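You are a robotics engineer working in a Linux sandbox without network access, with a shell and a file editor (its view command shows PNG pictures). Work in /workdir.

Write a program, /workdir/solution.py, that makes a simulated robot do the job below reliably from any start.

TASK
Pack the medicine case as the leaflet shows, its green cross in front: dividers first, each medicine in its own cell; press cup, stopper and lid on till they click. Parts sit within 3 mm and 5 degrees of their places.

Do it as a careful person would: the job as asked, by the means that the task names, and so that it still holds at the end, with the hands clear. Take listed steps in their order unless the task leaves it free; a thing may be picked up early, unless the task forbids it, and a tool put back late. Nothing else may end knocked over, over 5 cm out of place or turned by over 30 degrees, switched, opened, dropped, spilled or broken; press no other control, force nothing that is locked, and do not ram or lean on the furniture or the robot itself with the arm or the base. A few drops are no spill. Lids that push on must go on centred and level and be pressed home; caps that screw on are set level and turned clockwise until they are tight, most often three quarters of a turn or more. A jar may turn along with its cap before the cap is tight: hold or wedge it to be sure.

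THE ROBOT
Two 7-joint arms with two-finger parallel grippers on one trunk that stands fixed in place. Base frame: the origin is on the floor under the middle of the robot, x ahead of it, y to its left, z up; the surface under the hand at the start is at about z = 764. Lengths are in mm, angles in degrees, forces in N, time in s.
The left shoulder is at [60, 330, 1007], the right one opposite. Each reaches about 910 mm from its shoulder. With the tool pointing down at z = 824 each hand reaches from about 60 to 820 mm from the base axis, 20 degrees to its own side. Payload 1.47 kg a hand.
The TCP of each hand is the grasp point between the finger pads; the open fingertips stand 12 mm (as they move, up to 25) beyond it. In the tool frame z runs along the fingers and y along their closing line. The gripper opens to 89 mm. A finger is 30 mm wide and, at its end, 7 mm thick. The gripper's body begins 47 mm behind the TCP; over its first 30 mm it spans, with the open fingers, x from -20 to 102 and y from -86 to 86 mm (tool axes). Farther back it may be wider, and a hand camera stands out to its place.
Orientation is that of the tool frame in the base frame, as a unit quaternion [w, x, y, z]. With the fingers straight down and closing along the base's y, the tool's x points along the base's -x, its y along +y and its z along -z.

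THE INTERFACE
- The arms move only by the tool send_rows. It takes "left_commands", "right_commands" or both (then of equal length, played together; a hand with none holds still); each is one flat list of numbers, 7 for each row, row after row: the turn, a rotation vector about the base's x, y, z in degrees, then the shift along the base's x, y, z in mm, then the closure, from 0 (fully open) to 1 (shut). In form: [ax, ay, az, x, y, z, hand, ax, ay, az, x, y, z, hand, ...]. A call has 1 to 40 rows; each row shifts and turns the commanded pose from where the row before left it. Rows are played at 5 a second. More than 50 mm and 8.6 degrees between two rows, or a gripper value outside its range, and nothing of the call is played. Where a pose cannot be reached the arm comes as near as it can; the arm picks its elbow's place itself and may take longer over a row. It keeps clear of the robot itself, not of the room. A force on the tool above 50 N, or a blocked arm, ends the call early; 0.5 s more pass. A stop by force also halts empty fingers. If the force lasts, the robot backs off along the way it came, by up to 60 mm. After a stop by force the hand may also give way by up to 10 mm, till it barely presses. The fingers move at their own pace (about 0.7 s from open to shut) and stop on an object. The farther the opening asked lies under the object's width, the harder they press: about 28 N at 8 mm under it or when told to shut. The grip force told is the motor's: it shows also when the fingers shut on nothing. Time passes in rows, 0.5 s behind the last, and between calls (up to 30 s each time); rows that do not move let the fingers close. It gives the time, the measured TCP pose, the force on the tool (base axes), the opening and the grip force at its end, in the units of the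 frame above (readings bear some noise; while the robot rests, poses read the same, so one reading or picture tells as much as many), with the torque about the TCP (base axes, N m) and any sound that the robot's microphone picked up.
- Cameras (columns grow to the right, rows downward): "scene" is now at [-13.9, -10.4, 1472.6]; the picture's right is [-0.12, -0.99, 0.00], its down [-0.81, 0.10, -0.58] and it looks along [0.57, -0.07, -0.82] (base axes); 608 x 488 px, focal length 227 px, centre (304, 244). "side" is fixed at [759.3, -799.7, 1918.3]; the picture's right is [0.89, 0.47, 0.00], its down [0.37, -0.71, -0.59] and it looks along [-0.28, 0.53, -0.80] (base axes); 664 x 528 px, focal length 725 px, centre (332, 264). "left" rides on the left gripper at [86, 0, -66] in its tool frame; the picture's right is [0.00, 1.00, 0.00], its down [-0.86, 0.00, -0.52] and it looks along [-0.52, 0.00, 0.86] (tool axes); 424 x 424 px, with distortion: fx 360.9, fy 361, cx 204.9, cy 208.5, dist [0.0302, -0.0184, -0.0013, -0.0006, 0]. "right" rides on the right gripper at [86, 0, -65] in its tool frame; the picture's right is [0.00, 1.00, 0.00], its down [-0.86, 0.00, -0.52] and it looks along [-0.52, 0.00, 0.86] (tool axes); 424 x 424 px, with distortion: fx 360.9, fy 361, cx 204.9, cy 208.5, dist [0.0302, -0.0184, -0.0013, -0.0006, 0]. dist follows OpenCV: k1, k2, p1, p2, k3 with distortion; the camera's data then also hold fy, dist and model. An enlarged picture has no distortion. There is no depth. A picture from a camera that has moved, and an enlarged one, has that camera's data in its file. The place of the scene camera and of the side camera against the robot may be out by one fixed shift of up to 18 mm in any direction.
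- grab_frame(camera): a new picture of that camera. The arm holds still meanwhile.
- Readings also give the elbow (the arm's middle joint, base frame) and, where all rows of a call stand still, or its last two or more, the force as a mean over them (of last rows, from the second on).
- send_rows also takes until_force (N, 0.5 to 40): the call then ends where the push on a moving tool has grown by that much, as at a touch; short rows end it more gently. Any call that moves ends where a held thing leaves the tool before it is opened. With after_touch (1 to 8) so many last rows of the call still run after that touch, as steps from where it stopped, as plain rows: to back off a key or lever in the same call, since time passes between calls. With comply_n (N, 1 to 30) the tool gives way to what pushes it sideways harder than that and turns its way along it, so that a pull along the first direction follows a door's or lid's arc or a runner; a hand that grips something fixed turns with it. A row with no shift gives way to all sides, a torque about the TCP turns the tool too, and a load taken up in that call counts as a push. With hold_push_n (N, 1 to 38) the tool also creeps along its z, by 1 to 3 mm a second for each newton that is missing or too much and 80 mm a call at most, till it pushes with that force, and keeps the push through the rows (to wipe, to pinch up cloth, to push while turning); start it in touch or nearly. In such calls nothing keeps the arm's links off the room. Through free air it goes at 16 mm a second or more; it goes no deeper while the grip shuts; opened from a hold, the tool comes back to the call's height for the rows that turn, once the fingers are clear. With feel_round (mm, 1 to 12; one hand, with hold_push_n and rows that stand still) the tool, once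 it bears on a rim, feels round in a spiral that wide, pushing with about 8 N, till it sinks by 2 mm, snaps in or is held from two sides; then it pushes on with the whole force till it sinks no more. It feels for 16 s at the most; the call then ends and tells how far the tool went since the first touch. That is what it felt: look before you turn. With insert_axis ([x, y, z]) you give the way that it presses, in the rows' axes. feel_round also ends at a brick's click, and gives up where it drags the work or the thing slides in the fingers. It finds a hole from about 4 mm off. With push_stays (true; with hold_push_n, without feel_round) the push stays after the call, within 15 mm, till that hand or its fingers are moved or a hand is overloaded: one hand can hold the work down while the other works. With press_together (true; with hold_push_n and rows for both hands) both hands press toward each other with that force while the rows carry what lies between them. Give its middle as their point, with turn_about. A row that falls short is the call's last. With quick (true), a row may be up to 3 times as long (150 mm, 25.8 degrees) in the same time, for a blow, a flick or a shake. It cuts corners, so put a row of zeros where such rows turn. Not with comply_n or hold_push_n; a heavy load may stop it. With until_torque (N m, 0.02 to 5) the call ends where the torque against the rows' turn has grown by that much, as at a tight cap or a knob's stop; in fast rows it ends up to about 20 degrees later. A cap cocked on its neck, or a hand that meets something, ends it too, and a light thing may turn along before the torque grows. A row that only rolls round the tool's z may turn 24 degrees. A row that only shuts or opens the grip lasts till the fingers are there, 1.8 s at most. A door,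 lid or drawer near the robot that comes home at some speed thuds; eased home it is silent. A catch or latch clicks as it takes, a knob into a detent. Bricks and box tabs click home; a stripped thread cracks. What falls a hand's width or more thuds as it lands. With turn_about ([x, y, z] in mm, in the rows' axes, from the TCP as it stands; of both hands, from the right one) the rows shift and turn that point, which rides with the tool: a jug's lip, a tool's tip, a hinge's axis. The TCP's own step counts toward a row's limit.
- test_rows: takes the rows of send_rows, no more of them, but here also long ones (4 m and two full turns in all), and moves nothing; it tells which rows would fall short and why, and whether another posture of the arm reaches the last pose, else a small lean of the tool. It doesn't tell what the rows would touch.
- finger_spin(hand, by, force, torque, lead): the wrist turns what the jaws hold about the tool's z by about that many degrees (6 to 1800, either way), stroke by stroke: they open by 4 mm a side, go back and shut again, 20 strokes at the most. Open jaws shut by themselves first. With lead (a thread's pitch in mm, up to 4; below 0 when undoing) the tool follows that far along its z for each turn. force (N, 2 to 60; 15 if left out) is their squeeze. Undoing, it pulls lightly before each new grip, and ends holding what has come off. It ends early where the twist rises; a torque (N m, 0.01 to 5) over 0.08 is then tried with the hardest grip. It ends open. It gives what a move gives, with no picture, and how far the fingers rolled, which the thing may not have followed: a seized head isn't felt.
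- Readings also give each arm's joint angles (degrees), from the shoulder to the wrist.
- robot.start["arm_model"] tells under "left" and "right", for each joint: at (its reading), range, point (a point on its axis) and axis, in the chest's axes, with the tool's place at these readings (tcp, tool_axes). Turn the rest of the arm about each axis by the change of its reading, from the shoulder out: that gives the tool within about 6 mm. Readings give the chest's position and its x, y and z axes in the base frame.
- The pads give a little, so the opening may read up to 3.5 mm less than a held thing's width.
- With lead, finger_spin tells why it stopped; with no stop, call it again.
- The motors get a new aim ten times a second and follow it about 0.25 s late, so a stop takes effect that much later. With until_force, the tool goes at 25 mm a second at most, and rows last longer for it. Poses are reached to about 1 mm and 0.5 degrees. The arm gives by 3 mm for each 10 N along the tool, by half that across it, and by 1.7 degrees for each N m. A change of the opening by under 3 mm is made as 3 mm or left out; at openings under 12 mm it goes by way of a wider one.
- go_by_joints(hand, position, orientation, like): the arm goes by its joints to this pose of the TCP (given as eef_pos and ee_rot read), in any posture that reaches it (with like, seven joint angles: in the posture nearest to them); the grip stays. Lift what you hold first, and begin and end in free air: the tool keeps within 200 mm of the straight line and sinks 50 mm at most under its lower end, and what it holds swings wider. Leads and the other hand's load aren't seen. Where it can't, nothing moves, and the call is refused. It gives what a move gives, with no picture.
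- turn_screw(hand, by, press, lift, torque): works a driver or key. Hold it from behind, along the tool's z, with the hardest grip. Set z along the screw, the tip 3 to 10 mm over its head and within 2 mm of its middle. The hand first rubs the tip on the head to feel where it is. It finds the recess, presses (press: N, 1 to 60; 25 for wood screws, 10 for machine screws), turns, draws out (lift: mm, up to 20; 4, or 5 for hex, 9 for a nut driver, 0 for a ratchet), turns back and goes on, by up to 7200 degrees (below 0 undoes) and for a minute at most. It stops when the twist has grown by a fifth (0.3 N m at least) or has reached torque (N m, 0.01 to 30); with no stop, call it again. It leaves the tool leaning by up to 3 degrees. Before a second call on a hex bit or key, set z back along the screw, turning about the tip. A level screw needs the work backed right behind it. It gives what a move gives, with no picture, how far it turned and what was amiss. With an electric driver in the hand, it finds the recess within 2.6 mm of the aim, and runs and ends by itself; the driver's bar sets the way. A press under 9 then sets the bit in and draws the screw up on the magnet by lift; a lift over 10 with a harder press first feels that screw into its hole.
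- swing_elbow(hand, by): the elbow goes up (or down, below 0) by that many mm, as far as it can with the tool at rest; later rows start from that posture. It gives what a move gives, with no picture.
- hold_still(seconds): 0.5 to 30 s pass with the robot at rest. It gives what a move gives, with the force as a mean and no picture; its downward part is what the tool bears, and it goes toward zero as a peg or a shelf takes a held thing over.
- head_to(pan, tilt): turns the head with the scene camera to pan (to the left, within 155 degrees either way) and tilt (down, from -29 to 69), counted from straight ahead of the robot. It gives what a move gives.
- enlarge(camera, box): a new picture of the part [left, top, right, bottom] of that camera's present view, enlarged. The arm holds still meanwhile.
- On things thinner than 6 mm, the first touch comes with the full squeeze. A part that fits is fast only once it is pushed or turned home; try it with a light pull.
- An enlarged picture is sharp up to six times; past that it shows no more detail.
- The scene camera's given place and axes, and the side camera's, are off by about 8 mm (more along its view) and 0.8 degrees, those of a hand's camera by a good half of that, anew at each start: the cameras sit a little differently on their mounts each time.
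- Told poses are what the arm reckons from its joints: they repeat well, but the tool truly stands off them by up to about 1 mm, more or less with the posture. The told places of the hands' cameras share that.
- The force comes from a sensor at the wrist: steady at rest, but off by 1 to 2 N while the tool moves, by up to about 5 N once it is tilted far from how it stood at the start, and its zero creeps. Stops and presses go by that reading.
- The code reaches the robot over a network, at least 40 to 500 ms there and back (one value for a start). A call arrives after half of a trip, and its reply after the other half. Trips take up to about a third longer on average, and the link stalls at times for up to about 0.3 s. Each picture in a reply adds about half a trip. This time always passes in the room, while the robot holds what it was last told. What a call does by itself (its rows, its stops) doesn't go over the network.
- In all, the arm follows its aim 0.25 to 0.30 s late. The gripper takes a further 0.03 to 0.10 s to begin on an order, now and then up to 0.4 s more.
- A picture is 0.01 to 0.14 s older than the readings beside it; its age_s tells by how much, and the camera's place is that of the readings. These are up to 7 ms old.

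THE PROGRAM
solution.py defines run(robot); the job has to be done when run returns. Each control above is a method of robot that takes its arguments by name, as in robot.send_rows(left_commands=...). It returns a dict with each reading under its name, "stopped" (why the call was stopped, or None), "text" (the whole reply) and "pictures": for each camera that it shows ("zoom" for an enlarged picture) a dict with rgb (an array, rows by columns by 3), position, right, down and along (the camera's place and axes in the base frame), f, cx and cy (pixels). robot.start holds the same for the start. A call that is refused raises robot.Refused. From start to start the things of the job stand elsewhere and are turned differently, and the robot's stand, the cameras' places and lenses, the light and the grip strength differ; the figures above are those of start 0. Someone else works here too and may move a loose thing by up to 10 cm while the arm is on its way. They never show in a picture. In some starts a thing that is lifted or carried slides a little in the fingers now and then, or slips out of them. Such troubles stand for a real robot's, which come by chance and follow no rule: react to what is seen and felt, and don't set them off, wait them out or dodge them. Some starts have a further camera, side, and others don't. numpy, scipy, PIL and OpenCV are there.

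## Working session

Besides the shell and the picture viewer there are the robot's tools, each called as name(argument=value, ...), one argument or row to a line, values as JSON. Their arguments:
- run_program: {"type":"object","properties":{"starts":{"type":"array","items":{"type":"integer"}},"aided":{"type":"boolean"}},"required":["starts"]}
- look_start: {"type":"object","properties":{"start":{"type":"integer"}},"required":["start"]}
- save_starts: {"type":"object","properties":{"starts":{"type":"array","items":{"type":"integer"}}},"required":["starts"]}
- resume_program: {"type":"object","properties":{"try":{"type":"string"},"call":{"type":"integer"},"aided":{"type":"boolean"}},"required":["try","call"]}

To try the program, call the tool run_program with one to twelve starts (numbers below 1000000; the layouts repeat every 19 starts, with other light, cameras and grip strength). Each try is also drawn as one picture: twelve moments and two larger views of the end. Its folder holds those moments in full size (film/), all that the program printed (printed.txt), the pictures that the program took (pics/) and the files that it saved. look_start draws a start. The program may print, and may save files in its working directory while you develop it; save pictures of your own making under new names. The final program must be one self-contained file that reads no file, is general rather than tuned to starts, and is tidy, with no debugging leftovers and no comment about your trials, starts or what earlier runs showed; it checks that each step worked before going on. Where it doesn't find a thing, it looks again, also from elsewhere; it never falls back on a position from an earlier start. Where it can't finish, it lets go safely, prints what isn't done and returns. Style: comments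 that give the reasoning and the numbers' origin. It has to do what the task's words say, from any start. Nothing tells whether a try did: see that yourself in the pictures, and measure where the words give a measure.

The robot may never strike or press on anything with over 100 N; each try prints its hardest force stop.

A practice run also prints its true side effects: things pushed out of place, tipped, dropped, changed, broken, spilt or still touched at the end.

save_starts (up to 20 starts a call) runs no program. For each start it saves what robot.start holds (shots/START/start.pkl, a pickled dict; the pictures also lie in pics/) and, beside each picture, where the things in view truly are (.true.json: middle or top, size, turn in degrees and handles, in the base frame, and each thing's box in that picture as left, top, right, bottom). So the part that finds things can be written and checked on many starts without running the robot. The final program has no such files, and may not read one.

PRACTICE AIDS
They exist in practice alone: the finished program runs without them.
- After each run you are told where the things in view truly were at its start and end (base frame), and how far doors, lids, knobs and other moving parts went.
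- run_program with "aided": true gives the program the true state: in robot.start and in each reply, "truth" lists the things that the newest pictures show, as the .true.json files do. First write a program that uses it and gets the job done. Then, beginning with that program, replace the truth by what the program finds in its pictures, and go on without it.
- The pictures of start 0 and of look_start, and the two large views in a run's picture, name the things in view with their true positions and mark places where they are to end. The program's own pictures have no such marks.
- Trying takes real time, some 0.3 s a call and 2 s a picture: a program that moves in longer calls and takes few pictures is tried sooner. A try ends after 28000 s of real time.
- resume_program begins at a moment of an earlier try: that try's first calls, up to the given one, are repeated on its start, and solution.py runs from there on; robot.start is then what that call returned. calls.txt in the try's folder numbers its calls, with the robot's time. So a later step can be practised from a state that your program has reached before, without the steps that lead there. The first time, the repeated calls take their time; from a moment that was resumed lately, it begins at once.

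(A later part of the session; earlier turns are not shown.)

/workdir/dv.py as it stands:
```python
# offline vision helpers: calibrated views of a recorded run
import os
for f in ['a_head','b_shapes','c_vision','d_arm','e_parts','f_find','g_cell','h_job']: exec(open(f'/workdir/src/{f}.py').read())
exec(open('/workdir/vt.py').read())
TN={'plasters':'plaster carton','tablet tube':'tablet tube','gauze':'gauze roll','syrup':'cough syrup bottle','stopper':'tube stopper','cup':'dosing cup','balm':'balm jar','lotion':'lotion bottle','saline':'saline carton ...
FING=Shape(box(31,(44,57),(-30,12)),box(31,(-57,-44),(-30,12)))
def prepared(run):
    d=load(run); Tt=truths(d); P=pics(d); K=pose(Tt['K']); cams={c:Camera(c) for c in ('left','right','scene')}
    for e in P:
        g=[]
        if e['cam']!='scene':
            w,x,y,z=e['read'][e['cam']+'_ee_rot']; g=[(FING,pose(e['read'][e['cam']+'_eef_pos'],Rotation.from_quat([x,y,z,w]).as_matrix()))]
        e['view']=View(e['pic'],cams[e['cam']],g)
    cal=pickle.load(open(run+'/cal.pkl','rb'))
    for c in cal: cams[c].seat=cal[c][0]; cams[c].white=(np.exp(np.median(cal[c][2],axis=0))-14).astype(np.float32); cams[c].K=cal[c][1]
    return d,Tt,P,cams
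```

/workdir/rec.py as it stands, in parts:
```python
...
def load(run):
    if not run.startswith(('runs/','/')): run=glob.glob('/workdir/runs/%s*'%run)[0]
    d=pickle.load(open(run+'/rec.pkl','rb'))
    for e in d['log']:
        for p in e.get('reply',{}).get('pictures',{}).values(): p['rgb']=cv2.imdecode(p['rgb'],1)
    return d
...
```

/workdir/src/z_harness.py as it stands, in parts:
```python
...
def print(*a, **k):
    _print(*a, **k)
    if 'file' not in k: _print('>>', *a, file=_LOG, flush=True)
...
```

run_program(
  starts=[78,80,84,87,89,91,94,96,98,102,107,111],
  aided=true,
)

```text
start 78: the program ran to its end; ended at 1240 s after 757 calls; force stops 0; side effects: none; picture: runs/019_start78/film.png
truly, at the start (base frame, mm): long divider middle [685.0, 200.0, 789.0], turned -90.0 degrees; short divider middle [520.0, 120.0, 789.0], turned -90.0 degrees; short divider middle [565.0, 120.0, 789.0], turned -90.0 degrees; short divider middle [610.0, 120.0, 789.0], turned -90.0 degrees; cough syrup bottle middle [646.0, -509.0, 809.0], turned -142.0 degrees; gauze roll middle [582.0, -305.0, 803.0], turned 138.0 degrees; tablet tube middle [481.0, -407.0, 801.0], turned -137.0 degrees; plaster carton middle [664.0, -333.0, 804.0], turned 134.0 degrees; eye drop bottle middle [475.0, -225.0, 805.0], turned 71.0 degrees; saline carton middle [613.0, -395.0, 804.0], turned -109.0 degrees; lotion bottle middle [645.0, -259.0, 810.0], turned 7.0 degrees; balm jar middle [513.0, -319.0, 802.0], turned -135.0 degrees; dosing cup middle [786.0, -337.0, 782.0], turned -23.0 degrees; tube stopper middle [795.0, -260.0, 782.0], turned -25.0 degrees; case lid middle [735.0, -90.0, 814.0], turned -90.0 degrees; medicine case middle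 [580.0, -90.0, 792.0], turned -90.0 degrees
truly, at the end (base frame, mm): long divider middle [581.0, -90.0, 793.0], turned -90.0 degrees; short divider middle [581.0, -90.0, 793.0], turned 0.0 degrees; short divider middle [581.0, -40.0, 793.0], turned 180.0 degrees; short divider middle [581.0, -141.0, 793.0], turned 180.0 degrees; cough syrup bottle middle [609.0, -14.0, 813.0], turned 171.0 degrees; gauze roll middle [609.0, -65.0, 807.0], turned 97.0 degrees; tablet tube middle [609.0, -116.0, 805.0], turned 179.0 degrees; plaster carton middle [609.0, -168.0, 808.0], turned 90.0 degrees; eye drop bottle middle [555.0, -13.0, 809.0], turned 36.0 degrees; saline carton middle [551.0, -64.0, 808.0], turned -88.0 degrees; lotion bottle middle [560.0, -115.0, 814.0], turned 8.0 degrees; balm jar middle [554.0, -167.0, 806.0], turned -99.0 degrees; dosing cup middle [609.0, -14.0, 843.0], turned -29.0 degrees; tube stopper middle [609.0, -116.0, 836.0], turned -85.0 degrees; case lid middle [581.0, -90.0, 847.0], turned -90.0 degrees
short divider 2: the left arm stopped: stopped in row 4 (left hand): the held thing left the tool; the commanded pose is now the measured one
plasters: dropped on purpose
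gauze: dropped on purpose
cup: the cup is not where it was
balm: dropped on purpose
eye drops: dropped on purpose
lid: dropped on purpose
The case is packed and shut.
wall 2787 s, cpu 268 s, 757 calls, 211 pictures

start 80: the program ran to its end; ended at 1943 s after 1179 calls; force stops 0; side effects: none; picture: runs/019_start80/film.png
truly, at the start (base frame, mm): long divider middle [635.0, 350.0, 789.0], turned -90.0 degrees; short divider middle [470.0, 270.0, 789.0], turned -90.0 degrees; short divider middle [515.0, 270.0, 789.0], turned -90.0 degrees; short divider middle [560.0, 270.0, 789.0], turned -90.0 degrees; cough syrup bottle middle [484.0, -88.0, 809.0], turned 46.0 degrees; gauze roll middle [614.0, -178.0, 803.0], turned -145.0 degrees; tablet tube middle [428.0, -283.0, 801.0], turned 115.0 degrees; plaster carton middle [438.0, -171.0, 804.0], turned -92.0 degrees; eye drop bottle middle [495.0, -245.0, 805.0], turned -90.0 degrees; saline carton middle [559.0, -113.0, 804.0], turned -4.0 degrees; lotion bottle middle [557.0, -264.0, 810.0], turned -65.0 degrees; balm jar middle [495.0, -175.0, 802.0], turned -90.0 degrees; dosing cup middle [686.0, -217.0, 782.0], turned 52.0 degrees; tube stopper middle [688.0, -286.0, 782.0], turned -91.0 degrees; case lid middle [685.0, 60.0, 814.0], turned -90.0 degrees; medicine case middle [530.0, 60.0, 792.0], turned -90.0 degrees
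truly, at the end (base frame, mm): long divider middle [530.0, 59.0, 793.0], turned -89.0 degrees; short divider middle [530.0, 110.0, 793.0], turned -179.0 degrees; short divider middle [530.0, 59.0, 793.0], turned -179.0 degrees; short divider middle [531.0, 9.0, 793.0], turned -179.0 degrees; cough syrup bottle middle [20.0, 179.0, 66.0], turned 74.0 degrees; gauze roll middle [557.0, 85.0, 807.0], turned 156.0 degrees; tablet tube middle [560.0, 34.0, 805.0], turned 62.0 degrees; plaster carton middle [559.0, -16.0, 808.0], turned -90.0 degrees; eye drop bottle middle [495.0, -245.0, 805.0], turned -90.0 degrees; saline carton middle [559.0, -113.0, 804.0], turned -4.0 degrees; lotion bottle middle [557.0, -264.0, 810.0], turned -65.0 degrees; balm jar middle [495.0, -175.0, 802.0], turned -90.0 degrees; dosing cup middle [686.0, -217.0, 782.0], turned 52.0 degrees; tube stopper middle [688.0, -286.0, 782.0], turned -91.0 degrees; case lid middle [685.0, 60.0, 814.0], turned -90.0 degrees
truly, parts that move: right tool box catch turns from 0 (shut) to 100 (open) degrees: 0 at the start, 0 to 0 on the way, 0 at the end
long divider: dropped on purpose
plasters: dropped on purpose
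syrup: dropped on purpose
syrup: the syrup was not found
syrup: the syrup was not found
syrup: the syrup was not found
syrup: the syrup was not found
syrup: the syrup was not found
syrup: the syrup was not found
syrup: the syrup was not found
syrup: the syrup was not found
syrup: the syrup was not found
syrup: the syrup was not found
syrup: the syrup was not found
syrup: the syrup was not found
syrup: the syrup was not found
syrup: the syrup was not found
syrup: the syrup was not found
Stopped: the syrup could not be packed. Not done: syrup, stopper, cup, balm, lotion, saline, eye drops, lid
wall 4043 s, cpu 304 s, 1179 calls, 407 pictures

start 84: the program ran to its end; ended at 1966 s after 750 calls; force stops 0; side effects: none; picture: runs/019_start84/film.png
truly, at the start (base frame, mm): long divider middle [535.0, 250.0, 789.0], turned -90.0 degrees; short divider middle [370.0, 170.0, 789.0], turned -90.0 degrees; short divider middle [415.0, 170.0, 789.0], turned -90.0 degrees; short divider middle [460.0, 170.0, 789.0], turned -90.0 degrees; cough syrup bottle middle [323.0, -242.0, 809.0], turned -80.0 degrees; gauze roll middle [355.0, -180.0, 803.0], turned -100.0 degrees; tablet tube middle [616.0, -445.0, 801.0], turned 58.0 degrees; plaster carton middle [423.0, -185.0, 804.0], turned -124.0 degrees; eye drop bottle middle [339.0, -305.0, 805.0], turned -25.0 degrees; saline carton middle [460.0, -298.0, 804.0], turned -44.0 degrees; lotion bottle middle [355.0, -452.0, 810.0], turned -99.0 degrees; balm jar middle [511.0, -421.0, 802.0], turned 56.0 degrees; dosing cup middle [686.0, -326.0, 774.0], turned -107.0 degrees; tube stopper middle [642.0, -226.0, 782.0], turned 171.0 degrees; case lid middle [585.0, -40.0, 814.0], turned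 -90.0 degrees; medicine board middle [485.0, -40.0, 774.0], turned -90.0 degrees
truly, at the end (base frame, mm): long divider middle [431.0, -41.0, 793.0], turned 90.0 degrees; short divider middle [431.0, 10.0, 793.0], turned -180.0 degrees; short divider middle [431.0, -41.0, 793.0], turned -180.0 degrees; short divider middle [431.0, -91.0, 793.0], turned -180.0 degrees; cough syrup bottle middle [430.0, 283.0, 809.0], turned -142.0 degrees; gauze roll middle [431.0, -216.0, 803.0], turned 74.0 degrees; tablet tube middle [535.0, -216.0, 801.0], turned 109.0 degrees; plaster carton middle [606.0, -266.0, 804.0], turned 91.0 degrees; eye drop bottle middle [339.0, -305.0, 805.0], turned -25.0 degrees; saline carton middle [460.0, -298.0, 804.0], turned -44.0 degrees; lotion bottle middle [355.0, -452.0, 810.0], turned -99.0 degrees; balm jar middle [511.0, -421.0, 802.0], turned 57.0 degrees; dosing cup middle [507.0, -32.0, 787.0], turned -90.0 degrees; tube stopper middle [535.0, -216.0, 832.0], turned -149.0 degrees; case lid middle [585.0, -40.0, 814.0], turned -90.0 degrees
truly, parts that move: right tool box catch turns from 0 (shut) to 100 (open) degrees: 0 at the start, 0 to 0 on the way, 0 at the end
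plasters: dropped on purpose
gauze: dropped on purpose
stopper: dropped on purpose
cup: dropped on purpose
cup: dropped on purpose
cup: there is no way to take the cup
cup: there is no way to take the cup
cup: there is no way to take the cup
cup: there is no way to take the cup
cup: there is no way to take the cup
cup: there is no way to take the cup
cup: there is no way to take the cup
cup: there is no way to take the cup
cup: there is no way to take the cup
cup: there is no way to take the cup
Stopped: the cup could not be packed. Not done: plasters, tablet tube, gauze, syrup, cup, balm, lotion, saline, eye drops, lid
wall 4202 s, cpu 715 s, 750 calls, 238 pictures

start 87: the program ran to its end; ended at 1317 s after 746 calls; force stops 0; side effects: none; picture: runs/019_start87/film.png
truly, at the start (base frame, mm): long divider middle [535.0, 300.0, 789.0], turned -90.0 degrees; short divider middle [370.0, 220.0, 789.0], turned -90.0 degrees; short divider middle [415.0, 220.0, 789.0], turned -90.0 degrees; short divider middle [460.0, 220.0, 789.0], turned -90.0 degrees; cough syrup bottle middle [588.0, -399.0, 809.0], turned -179.0 degrees; gauze roll middle [331.0, -174.0, 803.0], turned -59.0 degrees; tablet tube middle [492.0, -328.0, 801.0], turned 94.0 degrees; plaster carton middle [331.0, -82.0, 804.0], turned 82.0 degrees; eye drop bottle middle [403.0, -395.0, 805.0], turned 179.0 degrees; saline carton middle [497.0, -227.0, 804.0], turned -77.0 degrees; lotion bottle middle [395.0, -138.0, 810.0], turned 8.0 degrees; balm jar middle [425.0, -236.0, 802.0], turned 34.0 degrees; dosing cup middle [578.0, -169.0, 782.0], turned 83.0 degrees; tube stopper middle [699.0, -239.0, 774.0], turned -45.0 degrees; case lid middle [585.0,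 10.0, 814.0], turned -90.0 degrees; medicine case middle [430.0, 10.0, 792.0], turned -90.0 degrees
truly, at the end (base frame, mm): long divider middle [429.0, 10.0, 793.0], turned -89.0 degrees; short divider middle [429.0, 9.0, 793.0], turned -179.0 degrees; short divider middle [428.0, 60.0, 793.0], turned -179.0 degrees; short divider middle [430.0, -41.0, 793.0], turned -179.0 degrees; cough syrup bottle middle [456.0, 85.0, 813.0], turned 166.0 degrees; gauze roll middle [455.0, 35.0, 807.0], turned -105.0 degrees; tablet tube middle [457.0, -15.0, 805.0], turned 40.0 degrees; plaster carton middle [457.0, -67.0, 808.0], turned 92.0 degrees; eye drop bottle middle [401.0, 85.0, 809.0], turned -39.0 degrees; saline carton middle [402.0, 35.0, 808.0], turned -89.0 degrees; lotion bottle middle [401.0, -15.0, 814.0], turned -15.0 degrees; balm jar middle [403.0, -65.0, 806.0], turned 42.0 degrees; dosing cup middle [456.0, 85.0, 843.0], turned 92.0 degrees; tube stopper middle [457.0, -15.0, 836.0], turned -100.0 degrees; case lid middle [429.0, 10.0, 847.0], turned -90.0 degrees
truly, parts that move: right tool box catch turns from 0 (shut) to 100 (open) degrees: 0 at the start, 0 to 0 on the way, 0 at the end
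syrup: dropped on purpose
balm: dropped on purpose
eye drops: dropped on purpose
The case is packed and shut.
wall 2983 s, cpu 256 s, 746 calls, 211 pictures

start 89: the program ran to its end; ended at 1240 s after 702 calls; force stops 0; side effects: none; picture: runs/019_start89/film.png
truly, at the start (base frame, mm): long divider middle [585.0, 250.0, 789.0], turned -90.0 degrees; short divider middle [420.0, 170.0, 789.0], turned -90.0 degrees; short divider middle [465.0, 170.0, 789.0], turned -90.0 degrees; short divider middle [510.0, 170.0, 789.0], turned -90.0 degrees; cough syrup bottle middle [462.0, -335.0, 809.0], turned 54.0 degrees; gauze roll middle [382.0, -306.0, 803.0], turned -14.0 degrees; tablet tube middle [529.0, -197.0, 801.0], turned 135.0 degrees; plaster carton middle [390.0, -364.0, 804.0], turned -119.0 degrees; eye drop bottle middle [385.0, -177.0, 805.0], turned -65.0 degrees; saline carton middle [461.0, -248.0, 804.0], turned 2.0 degrees; lotion bottle middle [480.0, -421.0, 810.0], turned 112.0 degrees; balm jar middle [448.0, -188.0, 802.0], turned -107.0 degrees; dosing cup middle [594.0, -213.0, 782.0], turned -97.0 degrees; tube stopper middle [767.0, -368.0, 774.0], turned 41.0 degrees; case lid middle [635.0, -40.0, 814.0], turned -90.0 degrees; medicine case middle [480.0, -40.0, 792.0], turned -90.0 degrees
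truly, at the end (base frame, mm): long divider middle [480.0, -40.0, 793.0], turned -90.0 degrees; short divider middle [481.0, -40.0, 793.0], turned -179.0 degrees; short divider middle [480.0, 11.0, 793.0], turned -179.0 degrees; short divider middle [481.0, -90.0, 793.0], turned -180.0 degrees; cough syrup bottle middle [508.0, 37.0, 813.0], turned -17.0 degrees; gauze roll middle [508.0, -13.0, 807.0], turned -4.0 degrees; tablet tube middle [507.0, -65.0, 805.0], turned 84.0 degrees; plaster carton middle [506.0, -116.0, 808.0], turned -91.0 degrees; eye drop bottle middle [453.0, 35.0, 809.0], turned -101.0 degrees; saline carton middle [453.0, -16.0, 808.0], turned 90.0 degrees; lotion bottle middle [453.0, -63.0, 814.0], turned -40.0 degrees; balm jar middle [455.0, -116.0, 806.0], turned -55.0 degrees; dosing cup middle [508.0, 37.0, 843.0], turned -92.0 degrees; tube stopper middle [507.0, -65.0, 836.0], turned -19.0 degrees; case lid middle [480.0, -40.0, 847.0], turned -90.0 degrees
truly, parts that move: right tool box catch turns from 0 (shut) to 100 (open) degrees: 0 at the start, 0 to 0 on the way, 0 at the end
gauze: dropped on purpose
syrup: dropped on purpose
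lotion: dropped on purpose
lid: dropped on purpose
The case is packed and shut.
wall 2877 s, cpu 232 s, 702 calls, 201 pictures

start 91: the program ran to its end; ended at 3205 s after 1464 calls; force stops 0; side effects: none; picture: runs/019_start91/film.png
truly, at the start (base frame, mm): long divider middle [735.0, 350.0, 789.0], turned -90.0 degrees; short divider middle [570.0, 270.0, 789.0], turned -90.0 degrees; short divider middle [615.0, 270.0, 789.0], turned -90.0 degrees; short divider middle [660.0, 270.0, 789.0], turned -90.0 degrees; cough syrup bottle middle [528.0, -244.0, 809.0], turned -99.0 degrees; gauze roll middle [620.0, -159.0, 803.0], turned 104.0 degrees; tablet tube middle [706.0, -231.0, 801.0], turned -178.0 degrees; plaster carton middle [678.0, -125.0, 804.0], turned -21.0 degrees; eye drop bottle middle [527.0, -344.0, 805.0], turned -152.0 degrees; saline carton middle [678.0, -339.0, 804.0], turned 165.0 degrees; lotion bottle middle [610.0, -244.0, 810.0], turned -30.0 degrees; balm jar middle [529.0, -150.0, 802.0], turned -174.0 degrees; dosing cup middle [840.0, -112.0, 782.0], turned -12.0 degrees; tube stopper middle [798.0, -166.0, 782.0], turned 30.0 degrees; case lid middle [785.0, 60.0, 814.0], turned -90.0 degrees
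truly, at the end (base frame, mm): long divider middle [630.0, 60.0, 793.0], turned -89.0 degrees; short divider middle [630.0, 60.0, 793.0], turned -179.0 degrees; short divider middle [629.0, 111.0, 793.0], turned -179.0 degrees; short divider middle [630.0, 9.0, 793.0], turned -179.0 degrees; cough syrup bottle middle [528.0, -244.0, 809.0], turned -99.0 degrees; gauze roll middle [595.0, 90.0, 807.0], turned 119.0 degrees; tablet tube middle [657.0, 35.0, 805.0], turned -116.0 degrees; plaster carton middle [657.0, -16.0, 808.0], turned -89.0 degrees; eye drop bottle middle [527.0, -344.0, 805.0], turned -152.0 degrees; saline carton middle [678.0, -339.0, 804.0], turned 165.0 degrees; lotion bottle middle [610.0, -244.0, 810.0], turned -30.0 degrees; balm jar middle [529.0, -150.0, 802.0], turned -174.0 degrees; dosing cup middle [840.0, -112.0, 782.0], turned -12.0 degrees; tube stopper middle [798.0, -166.0, 782.0], turned 30.0 degrees; case lid middle [784.0, 60.0, 814.0], turned -90.0 degrees; medicine case middle [629.0, 60.0, 792.0], turned -89.0 degrees
truly, parts that move: right tool box catch turns from 0 (shut) to 100 (open) degrees: 0 at the start, 0 to 0 on the way, 0 at the end
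plasters: dropped on purpose
tablet tube: dropped on purpose
gauze: dropped on purpose
gauze: the gauze could not be measured
gauze: the gauze could not be measured
gauze: the gauze could not be measured
gauze: the gauze could not be measured
, in pack
    self.advance(part)
    ~~~~~~~~~~~~^^^^^^
  File "solution.py", line 2111, in advance
    self.locate(part)
    ~~~~~~~~~~~^^^^^^
  File "solution.py", line 1565, in locate
    self.search(part)
    ~~~~~~~~~~~^^^^^^
  File "solution.py", line 1500, in search
    views.append(self.look_down_on(spot))
                 ~~~~~~~~~~~~~~~~~^^^^^^
  File "solution.py", line 1333, in look_down_on
    return self.picture(arm)
           ~~~~~~~~~~~~^^^^^
  File "solution.py", line 1293, in picture
    reply = self.link.call("enlarge", camera=arm.name, box=[edge, edge, 424 - edge, 424 - edge])
  File "solution.py", line 567, in call
    reply = getattr(self.robot, control)(**arguments)
  File "solution.py", line 2200, in f
    if s.log and s.now > _LIMIT[0]: raise RuntimeError('time limit')
                                    ^^^^^^^^^^^^^^^^^^^^^^^^^^^^^^^^
RuntimeError: time limit

wall 5667 s, cpu 789 s, 1464 calls, 439 pictures

start 94: the program ran to its end; ended at 1721 s after 871 calls; force stops 0; side effects: none; picture: runs/019_start94/film.png
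truly, at the start (base frame, mm): long divider middle [685.0, 200.0, 789.0], turned -90.0 degrees; short divider middle [520.0, 120.0, 789.0], turned -90.0 degrees; short divider middle [565.0, 120.0, 789.0], turned -90.0 degrees; short divider middle [610.0, 120.0, 789.0], turned -90.0 degrees; cough syrup bottle middle [644.0, -500.0, 809.0], turned -52.0 degrees; gauze roll middle [514.0, -230.0, 803.0], turned -124.0 degrees; tablet tube middle [635.0, -395.0, 801.0], turned -90.0 degrees; plaster carton middle [607.0, -316.0, 804.0], turned 70.0 degrees; eye drop bottle middle [517.0, -393.0, 805.0], turned -155.0 degrees; saline carton middle [575.0, -262.0, 804.0], turned 83.0 degrees; lotion bottle middle [557.0, -494.0, 810.0], turned -143.0 degrees; balm jar middle [515.0, -324.0, 802.0], turned -54.0 degrees; dosing cup middle [783.0, -294.0, 782.0], turned 19.0 degrees; tube stopper middle [768.0, -435.0, 782.0], turned 115.0 degrees; case lid middle [735.0, -90.0, 814.0], turned -90.0 degrees; medicine case middle [580.0, -90.0, 792.0], turned -90.0 degrees
truly, at the end (base frame, mm): long divider middle [580.0, -90.0, 793.0], turned -90.0 degrees; short divider middle [581.0, -90.0, 793.0], turned 180.0 degrees; short divider middle [581.0, -39.0, 793.0], turned 180.0 degrees; short divider middle [580.0, -140.0, 793.0], turned 180.0 degrees; cough syrup bottle middle [608.0, -13.0, 813.0], turned 136.0 degrees; gauze roll middle [608.0, -65.0, 807.0], turned 178.0 degrees; tablet tube middle [609.0, -114.0, 805.0], turned 173.0 degrees; plaster carton middle [608.0, -166.0, 808.0], turned -89.0 degrees; eye drop bottle middle [554.0, -14.0, 809.0], turned 166.0 degrees; saline carton middle [554.0, -63.0, 808.0], turned 90.0 degrees; lotion bottle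 middle [553.0, -115.0, 814.0], turned -126.0 degrees; balm jar middle [552.0, -166.0, 806.0], turned -43.0 degrees; dosing cup middle [608.0, -13.0, 843.0], turned 15.0 degrees; tube stopper middle [609.0, -114.0, 836.0], turned 58.0 degrees; case lid middle [580.0, -90.0, 847.0], turned -90.0 degrees
plasters: dropped on purpose
plasters: there is no clear way for the right arm
tablet tube: dropped on purpose
gauze: dropped on purpose
syrup: dropped on purpose
stopper: dropped on purpose
The case is packed and shut.
wall 3450 s, cpu 249 s, 871 calls, 227 pictures

start 96: the program ran to its end; ended at 1686 s after 821 calls; force stops 0; side effects: none; picture: runs/019_start96/film.png
truly, at the start (base frame, mm): long divider middle [585.0, 200.0, 789.0], turned -90.0 degrees; short divider middle [420.0, 120.0, 789.0], turned -90.0 degrees; short divider middle [465.0, 120.0, 789.0], turned -90.0 degrees; short divider middle [510.0, 120.0, 789.0], turned -90.0 degrees; cough syrup bottle middle [501.0, -508.0, 809.0], turned 83.0 degrees; gauze roll middle [376.0, -309.0, 803.0], turned 67.0 degrees; tablet tube middle [374.0, -184.0, 801.0], turned 54.0 degrees; plaster carton middle [380.0, -505.0, 804.0], turned -43.0 degrees; eye drop bottle middle [654.0, -492.0, 805.0], turned 142.0 degrees; saline carton middle [356.0, -385.0, 801.0], turned 63.0 degrees; lotion bottle middle [531.0, -431.0, 810.0], turned 2.0 degrees; balm jar middle [538.0, -245.0, 802.0], turned 8.0 degrees; dosing cup middle [601.0, -294.0, 782.0], turned 26.0 degrees; tube stopper middle [708.0, -242.0, 779.0], turned -36.0 degrees; case lid middle [635.0, -90.0, 814.0], turned -90.0 degrees; medicine case middle [480.0, -90.0, 792.0], turned -90.0 degrees
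truly, at the end (base frame, mm): long divider middle [481.0, -89.0, 793.0], turned 90.0 degrees; short divider middle [481.0, -39.0, 793.0], turned -180.0 degrees; short divider middle [481.0, -89.0, 793.0], turned 180.0 degrees; short divider middle [481.0, -140.0, 793.0], turned 180.0 degrees; cough syrup bottle middle [507.0, -13.0, 813.0], turned 44.0 degrees; gauze roll middle [508.0, -64.0, 807.0], turned -162.0 degrees; tablet tube middle [508.0, -115.0, 805.0], turned -4.0 degrees; plaster carton middle [508.0, -165.0, 808.0], turned -90.0 degrees; eye drop bottle middle [453.0, -13.0, 809.0], turned 103.0 degrees; saline carton middle [453.0, -63.0, 808.0], turned -89.0 degrees; lotion bottle middle [453.0, -114.0, 814.0], turned 18.0 degrees; balm jar middle [452.0, -165.0, 806.0], turned 13.0 degrees; dosing cup middle [507.0, -13.0, 843.0], turned 59.0 degrees; tube stopper middle [508.0, -115.0, 836.0], turned -78.0 degrees; case lid middle [480.0, -89.0, 847.0], turned -90.0 degrees
truly, parts that move: right tool box catch turns from 0 (shut) to 100 (open) degrees: 0 at the start, 0 to 0 on the way, 0 at the end
plasters: the plasters is not where it was
plasters: the plasters is not where it was
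cup: dropped on purpose
saline: dropped on purpose
saline: the saline is not where it was
saline: the saline is not where it was
saline: the saline is not where it was
saline: the saline is not where it was
saline: the saline is not where it was
saline: the saline is not where it was
saline: the saline is not where it was
eye drops: dropped on purpose
The case is packed and shut.
wall 3469 s, cpu 261 s, 821 calls, 234 pictures

start 98: the program ran to its end; ended at 1310 s after 783 calls; force stops 0; side effects: none; picture: runs/019_start98/film.png
truly, at the start (base frame, mm): long divider middle [685.0, 400.0, 789.0], turned -90.0 degrees; short divider middle [520.0, 320.0, 789.0], turned -90.0 degrees; short divider middle [565.0, 320.0, 789.0], turned -90.0 degrees; short divider middle [610.0, 320.0, 789.0], turned -90.0 degrees; cough syrup bottle middle [655.0, -183.0, 809.0], turned 166.0 degrees; gauze roll middle [479.0, -193.0, 803.0], turned -82.0 degrees; tablet tube middle [486.0, -22.0, 801.0], turned 127.0 degrees; plaster carton middle [500.0, -270.0, 804.0], turned 123.0 degrees; eye drop bottle middle [718.0, -295.0, 805.0], turned -169.0 degrees; saline carton middle [608.0, -278.0, 804.0], turned 42.0 degrees; lotion bottle middle [562.0, -146.0, 810.0], turned -16.0 degrees; balm jar middle [568.0, -61.0, 802.0], turned 0.0 degrees; dosing cup middle [796.0, -168.0, 782.0], turned 17.0 degrees; tube stopper middle [692.0, -92.0, 782.0], turned 166.0 degrees; case lid middle [735.0, 110.0, 814.0], turned -90.0 degrees; yellow t-shirt middle [562.0, -700.0, 786.0], its own corners (two of the hem, then the upper outer ends) [[511.0, -723.0, 767.0], [566.0, -694.0, 766.0], [594.0, -762.0, 765.0], [518.0, -585.0, 765.0]], the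 middle of its top edge [607.0, -665.0, 766.0], 22% lying open
truly, at the end (base frame, mm): long divider middle [581.0, 109.0, 793.0], turned -90.0 degrees; short divider middle [581.0, 110.0, 793.0], turned -180.0 degrees; short divider middle [580.0, 160.0, 793.0], turned -180.0 degrees; short divider middle [581.0, 59.0, 793.0], turned 180.0 degrees; cough syrup bottle middle [608.0, 187.0, 813.0], turned -145.0 degrees; gauze roll middle [608.0, 134.0, 807.0], turned -10.0 degrees; tablet tube middle [607.0, 83.0, 805.0], turned -136.0 degrees; plaster carton middle [609.0, 34.0, 808.0], turned 90.0 degrees; eye drop bottle middle [554.0, 186.0, 809.0], turned -112.0 degrees; saline carton middle [554.0, 134.0, 808.0], turned 90.0 degrees; lotion bottle middle [554.0, 84.0, 814.0], turned -15.0 degrees; balm jar middle [554.0, 33.0, 806.0], turned -1.0 degrees; dosing cup middle [608.0, 187.0, 843.0], turned 61.0 degrees; tube stopper middle [607.0, 83.0, 836.0], turned -120.0 degrees; case lid middle [581.0, 109.0, 847.0], turned -90.0 degrees; yellow t-shirt middle [562.0, -700.0, 786.0], its own corners (two of the hem, then the upper outer ends) [[511.0, -723.0, 767.0], [566.0, -694.0, 766.0], [594.0, -762.0, 765.0], [518.0, -585.0, 765.0]], the middle of its top edge [607.0, -665.0, 766.0], 22% lying open
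truly, parts that move: right tool box catch turns from 0 (shut) to 100 (open) degrees: 0 at the start, 0 to 0 on the way, 0 at the end
plasters: dropped on purpose
tablet tube: dropped on purpose
saline: dropped on purpose
lid: dropped on purpose
The case is packed and shut.
wall 2846 s, cpu 239 s, 783 calls, 204 pictures

start 102: the program ran to its end; ended at 1426 s after 762 calls; force stops 0; side effects: none; picture: runs/019_start102/film.png
truly, at the start (base frame, mm): long divider middle [585.0, 350.0, 789.0], turned -90.0 degrees; short divider middle [420.0, 270.0, 789.0], turned -90.0 degrees; short divider middle [465.0, 270.0, 789.0], turned -90.0 degrees; short divider middle [510.0, 270.0, 789.0], turned -90.0 degrees; cough syrup bottle middle [558.0, -319.0, 809.0], turned 67.0 degrees; gauze roll middle [386.0, -36.0, 803.0], turned -79.0 degrees; tablet tube middle [469.0, -357.0, 801.0], turned -143.0 degrees; plaster carton middle [388.0, -261.0, 804.0], turned -110.0 degrees; eye drop bottle middle [515.0, -125.0, 805.0], turned -169.0 degrees; saline carton middle [545.0, -240.0, 804.0], turned -168.0 degrees; lotion bottle middle [381.0, -114.0, 810.0], turned 30.0 degrees; balm jar middle [458.0, -279.0, 802.0], turned 82.0 degrees; dosing cup middle [706.0, -204.0, 780.0], turned -58.0 degrees; tube stopper middle [697.0, -115.0, 782.0], turned 45.0 degrees; case lid middle [635.0, 60.0, 814.0], turned -90.0 degrees; medicine case middle [480.0, 60.0, 792.0], turned -90.0 degrees
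truly, at the end (base frame, mm): long divider middle [481.0, 59.0, 793.0], turned -90.0 degrees; short divider middle [481.0, 59.0, 793.0], turned -179.0 degrees; short divider middle [480.0, 110.0, 793.0], turned -179.0 degrees; short divider middle [481.0, 8.0, 793.0], turned -180.0 degrees; cough syrup bottle middle [508.0, 136.0, 813.0], turned 19.0 degrees; gauze roll middle [508.0, 85.0, 807.0], turned -129.0 degrees; tablet tube middle [509.0, 35.0, 805.0], turned -166.0 degrees; plaster carton middle [509.0, -16.0, 808.0], turned -88.0 degrees; eye drop bottle middle [454.0, 136.0, 809.0], turned 149.0 degrees; saline carton middle [454.0, 84.0, 808.0], turned -88.0 degrees; lotion bottle middle [454.0, 34.0, 814.0], turned 35.0 degrees; balm jar middle [454.0, -16.0, 806.0], turned 142.0 degrees; dosing cup middle [508.0, 136.0, 843.0], turned -31.0 degrees; tube stopper middle [509.0, 35.0, 836.0], turned 50.0 degrees; case lid middle [481.0, 59.0, 847.0], turned -90.0 degrees; yellow t-shirt middle [462.0, -750.0, 786.0], its own corners (two of the hem, then the upper outer ends) [[411.0, -773.0, 767.0], [466.0, -744.0, 766.0], [494.0, -812.0, 765.0], [418.0, -635.0, 765.0]], the middle of its top edge [507.0, -715.0, 766.0], 22% lying open
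truly, parts that move: right tool box catch turns from 0 (shut) to 100 (open) degrees: 0 at the start, 0 to 0 on the way, 0 at the end
plasters: dropped on purpose
stopper: dropped on purpose
cup: dropped on purpose
balm: dropped on purpose
saline: dropped on purpose
The case is packed and shut.
wall 3072 s, cpu 244 s, 762 calls, 219 pictures

start 107: the program ran to its end; ended at 1795 s after 1136 calls; force stops 0; side effects: none; picture: runs/019_start107/film.png
truly, at the start (base frame, mm): long divider middle [685.0, 200.0, 789.0], turned -90.0 degrees; short divider middle [520.0, 120.0, 789.0], turned -90.0 degrees; short divider middle [565.0, 120.0, 789.0], turned -90.0 degrees; short divider middle [610.0, 120.0, 789.0], turned -90.0 degrees; cough syrup bottle middle [477.0, -460.0, 809.0], turned 12.0 degrees; gauze roll middle [493.0, -381.0, 803.0], turned -1.0 degrees; tablet tube middle [635.0, -395.0, 801.0], turned -90.0 degrees; plaster carton middle [483.0, -184.0, 804.0], turned -179.0 degrees; eye drop bottle middle [621.0, -467.0, 805.0], turned 40.0 degrees; saline carton middle [652.0, -331.0, 804.0], turned -180.0 degrees; lotion bottle middle [597.0, -265.0, 810.0], turned 175.0 degrees; balm jar middle [487.0, -276.0, 802.0], turned 175.0 degrees; dosing cup middle [786.0, -212.0, 782.0], turned 151.0 degrees; tube stopper middle [689.0, -261.0, 782.0], turned -115.0 degrees; case lid middle [738.0, -65.0, 814.0], turned -96.0 degrees; medicine case middle [580.0, -90.0, 792.0], turned -90.0 degrees
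truly, at the end (base frame, mm): long divider middle [581.0, -90.0, 793.0], turned -90.0 degrees; short divider middle [581.0, -39.0, 793.0], turned 180.0 degrees; short divider middle [582.0, -90.0, 793.0], turned 180.0 degrees; short divider middle [581.0, -141.0, 793.0], turned 180.0 degrees; cough syrup bottle middle [609.0, -14.0, 813.0], turned -47.0 degrees; gauze roll middle [609.0, -66.0, 807.0], turned 149.0 degrees; tablet tube middle [609.0, -115.0, 805.0], turned -117.0 degrees; plaster carton middle [608.0, -166.0, 808.0], turned 90.0 degrees; eye drop bottle middle [554.0, -14.0, 809.0], turned 89.0 degrees; saline carton middle [554.0, -64.0, 808.0], turned 89.0 degrees; lotion bottle middle [554.0, -115.0, 814.0], turned 88.0 degrees; balm jar middle [554.0, -167.0, 806.0], turned -151.0 degrees; dosing cup middle [609.0, -14.0, 843.0], turned 91.0 degrees; tube stopper middle [609.0, -115.0, 836.0], turned -175.0 degrees; case lid middle [581.0, -90.0, 847.0], turned -90.0 degrees
truly, parts that move: right tool box catch turns from 0 (shut) to 100 (open) degrees: 0 at the start, 0 to 0 on the way, 0 at the end
plasters: dropped on purpose
stopper: dropped on purpose
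saline: dropped on purpose
saline: dropped on purpose
eye drops: dropped on purpose
The case is packed and shut.
wall 3840 s, cpu 331 s, 1136 calls, 305 pictures

start 111: the program ran to its end; ended at 1382 s after 727 calls; force stops 0; side effects: none; picture: runs/019_start111/film.png
truly, at the start (base frame, mm): long divider middle [735.0, 300.0, 789.0], turned -90.0 degrees; short divider middle [570.0, 220.0, 789.0], turned -90.0 degrees; short divider middle [615.0, 220.0, 789.0], turned -90.0 degrees; short divider middle [660.0, 220.0, 789.0], turned -90.0 degrees; cough syrup bottle middle [605.0, -310.0, 809.0], turned -128.0 degrees; gauze roll middle [628.0, -164.0, 803.0], turned 86.0 degrees; tablet tube middle [526.0, -261.0, 801.0], turned -135.0 degrees; plaster carton middle [685.0, -225.0, 804.0], turned 0.0 degrees; eye drop bottle middle [607.0, -247.0, 805.0], turned 110.0 degrees; saline carton middle [685.0, -155.0, 804.0], turned 0.0 degrees; lotion bottle middle [564.0, -473.0, 784.0], turned -3.0 degrees; balm jar middle [539.0, -193.0, 802.0], turned -54.0 degrees; dosing cup middle [828.0, -151.0, 782.0], turned 164.0 degrees; tube stopper middle [748.0, -263.0, 782.0], turned 100.0 degrees; case lid middle [785.0, 10.0, 814.0], turned -90.0 degrees; medicine case middle [630.0, 10.0, 792.0], turned -90.0 degrees
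truly, at the end (base frame, mm): long divider middle [631.0, 10.0, 793.0], turned -90.0 degrees; short divider middle [631.0, 10.0, 793.0], turned 180.0 degrees; short divider middle [631.0, 61.0, 793.0], turned 180.0 degrees; short divider middle [631.0, -41.0, 793.0], turned 180.0 degrees; cough syrup bottle middle [658.0, 87.0, 813.0], turned -39.0 degrees; gauze roll middle [658.0, 35.0, 807.0], turned -4.0 degrees; tablet tube middle [657.0, -15.0, 805.0], turned 168.0 degrees; plaster carton middle [658.0, -66.0, 808.0], turned 89.0 degrees; eye drop bottle middle [604.0, 86.0, 809.0], turned -176.0 degrees; saline carton middle [604.0, 37.0, 808.0], turned 89.0 degrees; lotion bottle middle [604.0, -15.0, 814.0], turned -47.0 degrees; balm jar middle [604.0, -66.0, 806.0], turned -54.0 degrees; dosing cup middle [658.0, 87.0, 843.0], turned 150.0 degrees; tube stopper middle [657.0, -15.0, 836.0], turned 168.0 degrees; case lid middle [631.0, 10.0, 847.0], turned -90.0 degrees
truly, parts that move: right tool box catch turns from 0 (shut) to 100 (open) degrees: 0 at the start, 0 to 0 on the way, 0 at the end
tablet tube: dropped on purpose
gauze: dropped on purpose
lotion: dropped on purpose
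The case is packed and shut.
wall 2942 s, cpu 201 s, 727 calls, 191 pictures
```

```bash
cd /workdir && grep -h CHAOS runs/019*/log.txt | wc -l; n=$(grep -n "measure eye drops" runs/019_start78/log.txt | head -1 | cut -d: -f1); tail -n +$((n-14)) runs/019_start78/log.txt | grep -v "press \| held \| down " | cut -c1-130
```

```text
48
c597 t977 inspect lotion at [ 555.7 -116.6  775.7] tilt 1.6 e0.48 c0.76 s1.6
c597 t977 off lotion [ 1.2 -2.9 -0.4] 1.6
c603 t989 measure lotion at [ 554.2 -116.6  776.4] tilt 0.0 e0.64 c0.78 s1.7 True
c603 t989 off lotion [ 0.6 -0.3  0.3] 0.1
c607 t998 measure saline at [ 613.5 -396.   772.5] tilt 0.6 e0.67 c0.82 s2.0 True
c607 t998 off saline [  59.6 -330.1   -3.6] 18.6
c607 t998 plan saline right 3.1 31 True False 1
c609 t1002 hover saline at [ 612.3 -395.9  770.7] tilt 0.6 e0.73 c0.86 s1.0
c612 t1008 closed saline False 30.9 9.8 [-0.2  0.1 -0.  -0.1 -0.2  0.1]
c629 t1032 inspect saline at [553.9 -65.5 775.7] tilt 0.0 e0.70 c0.79 s1.4
c629 t1032 off saline [ 0.3  0.2 -0.5] 0.1
c634 t1041 measure eye drops at [ 475.4 -225.5  772.7] tilt 0.0 e0.68 c0.77 s2.0 True
c634 t1041 off eye drops [ -78.4 -210.6   -3.5] 0.1
c634 t1041 plan eye drops right 0.1 17.8 True False 0
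c636 t1046 hover eye drops at [ 475.1 -225.9  772.3] tilt 0.0 e0.65 c0.74 s1.0
c639 t1051 closed eye drops False 18.0 19.6 [ 0.4 -0.4  0.  -0.2  0.2  0.1]
c645 t1059 CHAOS eye drops 0.9 [-27.3  76.  169.7]
>> eye drops: dropped on purpose
c650 t1064 stock eye drops at [554.3 -14.3 781.6] tilt 0.0 e0.64 c0.68 s1.0
c665 t1082 measure eye drops at [553.4 -14.  776.4] tilt 0.0 e0.64 c0.74 s3.6 True
c674 t1097 measure eye drops at [553.1 -14.1 776.8] tilt 0.0 e0.67 c0.72 s1.8 True
c674 t1097 off eye drops [-0.6  0.6  0.4] 0.1
c682 t1109 inspect plasters at [ 608.  -168.   776.2] tilt 0.0 e0.73 c0.75 s2.2
c682 t1109 off plasters [ 0.4 -1.1 -0.5] 0.1
c682 t1109 inspect tablet tube at [ 608.2 -117.   777.6] tilt 0.0 e0.69 c0.55 s3.0
c682 t1109 off tablet tube [ 0.5 -0.9  1.1] 0.1
c682 t1109 inspect gauze at [608.1 -65.3 777. ] tilt 0.0 e0.56 c0.59 s2.0
c682 t1109 off gauze [0.3 0.1 0.5] 0.1
c682 t1109 inspect syrup at [608.2 -14.7 777. ] tilt 0.0 e0.71 c0.83 s3.0
c682 t1109 off syrup [ 0.2 -0.   0.5] 0.1
c682 t1109 inspect balm at [ 553.2 -167.4  776.7] tilt 0.0 e0.58 c0.79 s2.2
c682 t1109 off balm [ 0.2 -0.6  0. ] 0.1
c682 t1109 inspect lotion at [ 553.9 -116.3  776.8] tilt 0.0 e0.66 c0.73 s2.3
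c682 t1109 off lotion [ 0.7 -0.3  0.2] 0.1
c682 t1109 inspect saline at [553.7 -65.  776.6] tilt 0.0 e0.81 c0.74 s2.4
c682 t1109 off saline [0.3 0.2 0. ] 0.3
c682 t1109 inspect eye drops at [553. -14. 777.] tilt 0.0 e0.67 c0.77 s2.2
c682 t1109 off eye drops [-0.5  0.5  0.5] 0.1
c688 t1120 measure lid at [736.4 -90.5 771.4] tilt 0.9 e0.64 c0.80 s2.0 True
c688 t1120 off lid [155.1   0.1 -33.2] 1.0
c688 t1120 off lid [155.1   0.1 -33.2] 1.0
c688 t1120 plan lid right 3.3 79 True False 11
c691 t1128 hover lid at [735.2 -90.4 770.4] tilt 0.9 e0.41 c0.80 s1.0
c694 t1132 closed lid False 80.1 25.6 [-0.1  0.3 -0.4 -0.1  0.   0. ]
c694 t1132 off lid [155.1   0.1 -33.2] 1.0
c701 t1141 CHAOS lid 0.8 [ 11.9  -0.1 182.1]
>> lid: dropped on purpose
c709 t1150 stock lid at [595.5 -89.6 817.9] tilt 20.2 e0.67 c0.85 s2.5
c720 t1172 measure lid at [595.8 -89.6 819.8] tilt 20.4 e0.57 c0.81 s3.3 True
c725 t1185 measure lid at [596.  -90.1 819.4] tilt 20.1 e0.62 c0.82 s1.7 True
c725 t1185 off lid [29.7  0.9 11.7] 20.1
c725 t1185 off lid [29.7  0.9 11.7] 20.1
c725 t1185 plan lid right 2.9 79 True False 1
c728 t1194 hover lid at [595.4 -89.8 818.9] tilt 20.1 e0.48 c0.72 s0.8
c731 t1199 closed lid False 80.1 27.4 [-0.   0.5  0.  -0.  -0.1 -0. ]
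c731 t1199 off lid [29.7  0.9 11.7] 20.1
  [c748 heard] snap
c753 t1232 inspect lid at [581.1 -90.4 803.7] tilt 0.0 e0.60 c0.80 s1.6
c753 t1232 off lid [-0.2 -0.5  0.5] 0.1
>> The case is packed and shut.
>> wall 2787 s, cpu 268 s, 757 calls, 211 pictures
```

```bash
cd /workdir && grep -A22 "CHAOS gauze" runs/019_start91/log.txt | cut -c1-130; echo; grep -A3 "CHAOS syrup" runs/019_start80/log.txt | cut -c1-130; echo; grep -A60 -m1 "CHAOS cup" runs/019_start84/log.txt | grep -v "press \| held \| down \| off " | cut -c1-130 | head -24
```

```text
c347 t682 CHAOS gauze 0.6 [ 14.2 -48.9 155.1]
>> gauze: dropped on purpose
c386 t785 stock gauze at [ 940.9 -126.7  786. ] tilt 96.8 e0.40 c0.55 s0.5
c408 t826 measure gauze at [ 895.9 -101.4  778.7] tilt 95.2 e0.36 c0.64 s1.5 False
c424 t867 stock gauze at [ 896.2 -101.   776.9] tilt 95.8 e0.47 c0.71 s1.0
c438 t898 measure gauze at [ 896.4 -101.6  778.8] tilt 90.4 e0.32 c0.64 s1.7 False
c453 t935 stock gauze at [932.9 -67.5 882.9] tilt 126.9 e0.40 c0.56 s1.4
c474 t977 measure gauze at [950.4 -56.  784.7] tilt 106.6 e0.82 c0.10 s0.0 False
c504 t1053 stock gauze at [ 895.4 -163.3  773.2] tilt 83.3 e0.45 c0.66 s0.8
c514 t1083 measure gauze at [ 896.  -163.5  776.3] tilt 88.3 e0.32 c0.65 s1.5 False
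c529 t1120 stock gauze at [ 895.9 -101.4  777.5] tilt 95.6 e0.43 c0.70 s1.0
c545 t1158 measure gauze at [ 897.9 -102.5  773.6] tilt 89.6 e0.34 c0.58 s1.1 False
c550 t1169 stock gauze at [ 896.5 -101.3  778.1] tilt 97.6 e0.45 c0.70 s0.7
c561 t1191 measure gauze at [ 897.7 -101.8  778.5] tilt 94.8 e0.30 c0.63 s1.4 False
c572 t1218 stock gauze at [ 896.1 -101.5  777.4] tilt 96.6 e0.46 c0.72 s1.2
c584 t1245 measure gauze at [ 895.7 -101.4  779.8] tilt 96.6 e0.34 c0.61 s1.6 False
c600 t1286 stock gauze at [ 896.3 -101.3  776.4] tilt 96.0 e0.43 c0.69 s0.9
c621 t1328 measure gauze at [ 897.1 -101.8  775.8] tilt 92.1 e0.30 c0.67 s1.2 False
c642 t1382 stock gauze at [ 894.4 -102.1  780.2] tilt 96.9 e0.48 c0.69 s0.8
c654 t1408 measure gauze at [ 895.7 -100.6  778.9] tilt 91.4 e0.37 c0.60 s1.8 False
c675 t1458 stock gauze at [894.8 -86.5 781.9] tilt 32.9 e0.40 c0.55 s1.3
c686 t1482 measure gauze at [901.1 -30.  774.5] tilt 90.0 e0.38 c0.57 s0.8 False
c691 t1493 stock gauze at [ 895.7 -101.4  780. ] tilt 98.5 e0.43 c0.71 s0.7

c400 t786 CHAOS syrup 0.5 [ -6.  -18.2 167.2]
>> syrup: dropped on purpose
c460 t890 stock syrup at [566.6 129.6 777.5] tilt 10.0 e0.29 c0.00 s1.0
c475 t916 measure syrup at [599.7 151.3 785.7] tilt 82.2 e0.23 c0.23 s2.2 False

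c440 t874 CHAOS cup 0.7 [ 71.3   8.1 123.9]
>> cup: dropped on purpose
c445 t880 stock cup at [496.5 -30.3 793.5] tilt 98.0 e0.74 c0.81 s1.0
c453 t899 measure cup at [496.5 -30.6 788.7] tilt 89.7 e0.65 c0.78 s3.8 True
c461 t918 measure cup at [496.4 -30.6 788.5] tilt 90.3 e0.67 c0.82 s3.8 True
c467 t956 measure lid at [584.6 -38.6 772.5] tilt 0.0 e0.60 c0.78 s2.0 True
c472 t966 measure tablet tube at [458.3 -65.2 778.4] tilt 0.0 e0.63 c0.76 s2.0 True
c474 t971 hover tablet tube at [457.5 -66.2 779. ] tilt 0.0 e0.73 c0.73 s1.0
c477 t978 closed tablet tube False 35.6 27.4 [-0.4 -0.4 -0.1 -0.2  0.1 -0.2]
c483 t988 CHAOS tablet tube 0.2 [ 20.9 -63.5 174.2]
>> cup: dropped on purpose
c488 t994 stock tablet tube at [452.4 -68.1 783.6] tilt 0.0 e0.69 c0.73 s1.0
c500 t1015 measure tablet tube at [450.6 -66.2 777.5] tilt 0.0 e0.65 c0.65 s4.0 True
c510 t1041 measure cup at [496.7 -30.4 788.3] tilt 88.9 e0.67 c0.80 s3.6 True
c514 t1080 measure lid at [585.1 -38.7 772.1] tilt 0.8 e0.66 c0.81 s2.0 True
c519 t1089 measure gauze at [455.6  -9.1 777.9] tilt 0.0 e0.52 c0.65 s1.8 True
c524 t1099 hover gauze at [454.4 -10.  778.5] tilt 0.0 e0.58 c0.62 s0.9
c527 t1105 closed gauze False 35.6 15.7 [ 0.4  0.6 -0.4 -0.  -0.2  0. ]
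c551 t1149 measure cup at [496.2 -30.3 788.7] tilt 91.4 e0.64 c0.74 s2.0 True
c557 t1187 measure lid at [584.2 -38.2 773.4] tilt 0.0 e0.54 c0.74 s2.0 True
c562 t1198 measure tablet tube at [450.7 -66.6 778.2] tilt 0.0 e0.59 c0.64 s2.0 True
c564 t1204 hover tablet tube at [450.6 -67.  778.9] tilt 0.0 e0.74 c0.79 s1.0
c567 t1211 closed tablet tube False 35.6 27.5 [-0.   0.2 -0.4 -0.1  0.1 -0. ]
c595 t1269 measure cup at [496.4 -30.5 788.4] tilt 89.6 e0.68 c0.77 s3.8 True
```

```bash
cd /workdir && export OMP_NUM_THREADS=1 && cat > t59.py <<'EOF'
# natural slips: where and when
exec(open('off.py').read())
import re
np.set_printoptions(precision=0,suppress=True,linewidth=200)
for run in sorted(sum([glob.glob('runs/%s*'%a) for a in sys.argv[1:]],[])):
    if not os.path.exists(run+'/log.txt') or 'left the tool' not in open(run+'/log.txt').read(): continue
    d=load(run); L=d['log']; nl=sum(s['tag'].startswith('closed') for s in d['snaps'])
    for i,e in enumerate(L):
        r=e.get('reply',{})
        if r.get('stopped') and 'left the tool' in r['stopped']:
            n='left' if '(left' in r['stopped'] else 'right'; C=[s for s in d['snaps'] if s['tag'].startswith('closed') and s['i']<=i]
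            if not C: continue
            s=C[-1]
            if any(q['tag'].startswith('CHAOS') and s['i']<=q['i']<=i+4 for q in d['snaps']): continue
            r0=L[s['i']-1]['reply']; p0=np.array(r0[n+'_eef_pos']); p=np.array(r[n+'_eef_pos'])
            print(run[5:],'%d/%d'%(len(C),nl),s['tag'][7:],e['call'],'calls',i+1-s['i'],'dt %.1f'%(r['t']-r0['t']),'moved',p-p0,'in case frame',p-s['case'][:3,3])
EOF
python3 t59.py 00 01
```

```text
Traceback (most recent call last):
  File "/workdir/t59.py", line 7, in <module>
    d=load(run); L=d['log']; nl=sum(s['tag'].startswith('closed') for s in d['snaps'])
                                                                           ~^^^^^^^^^
KeyError: 'snaps'
```

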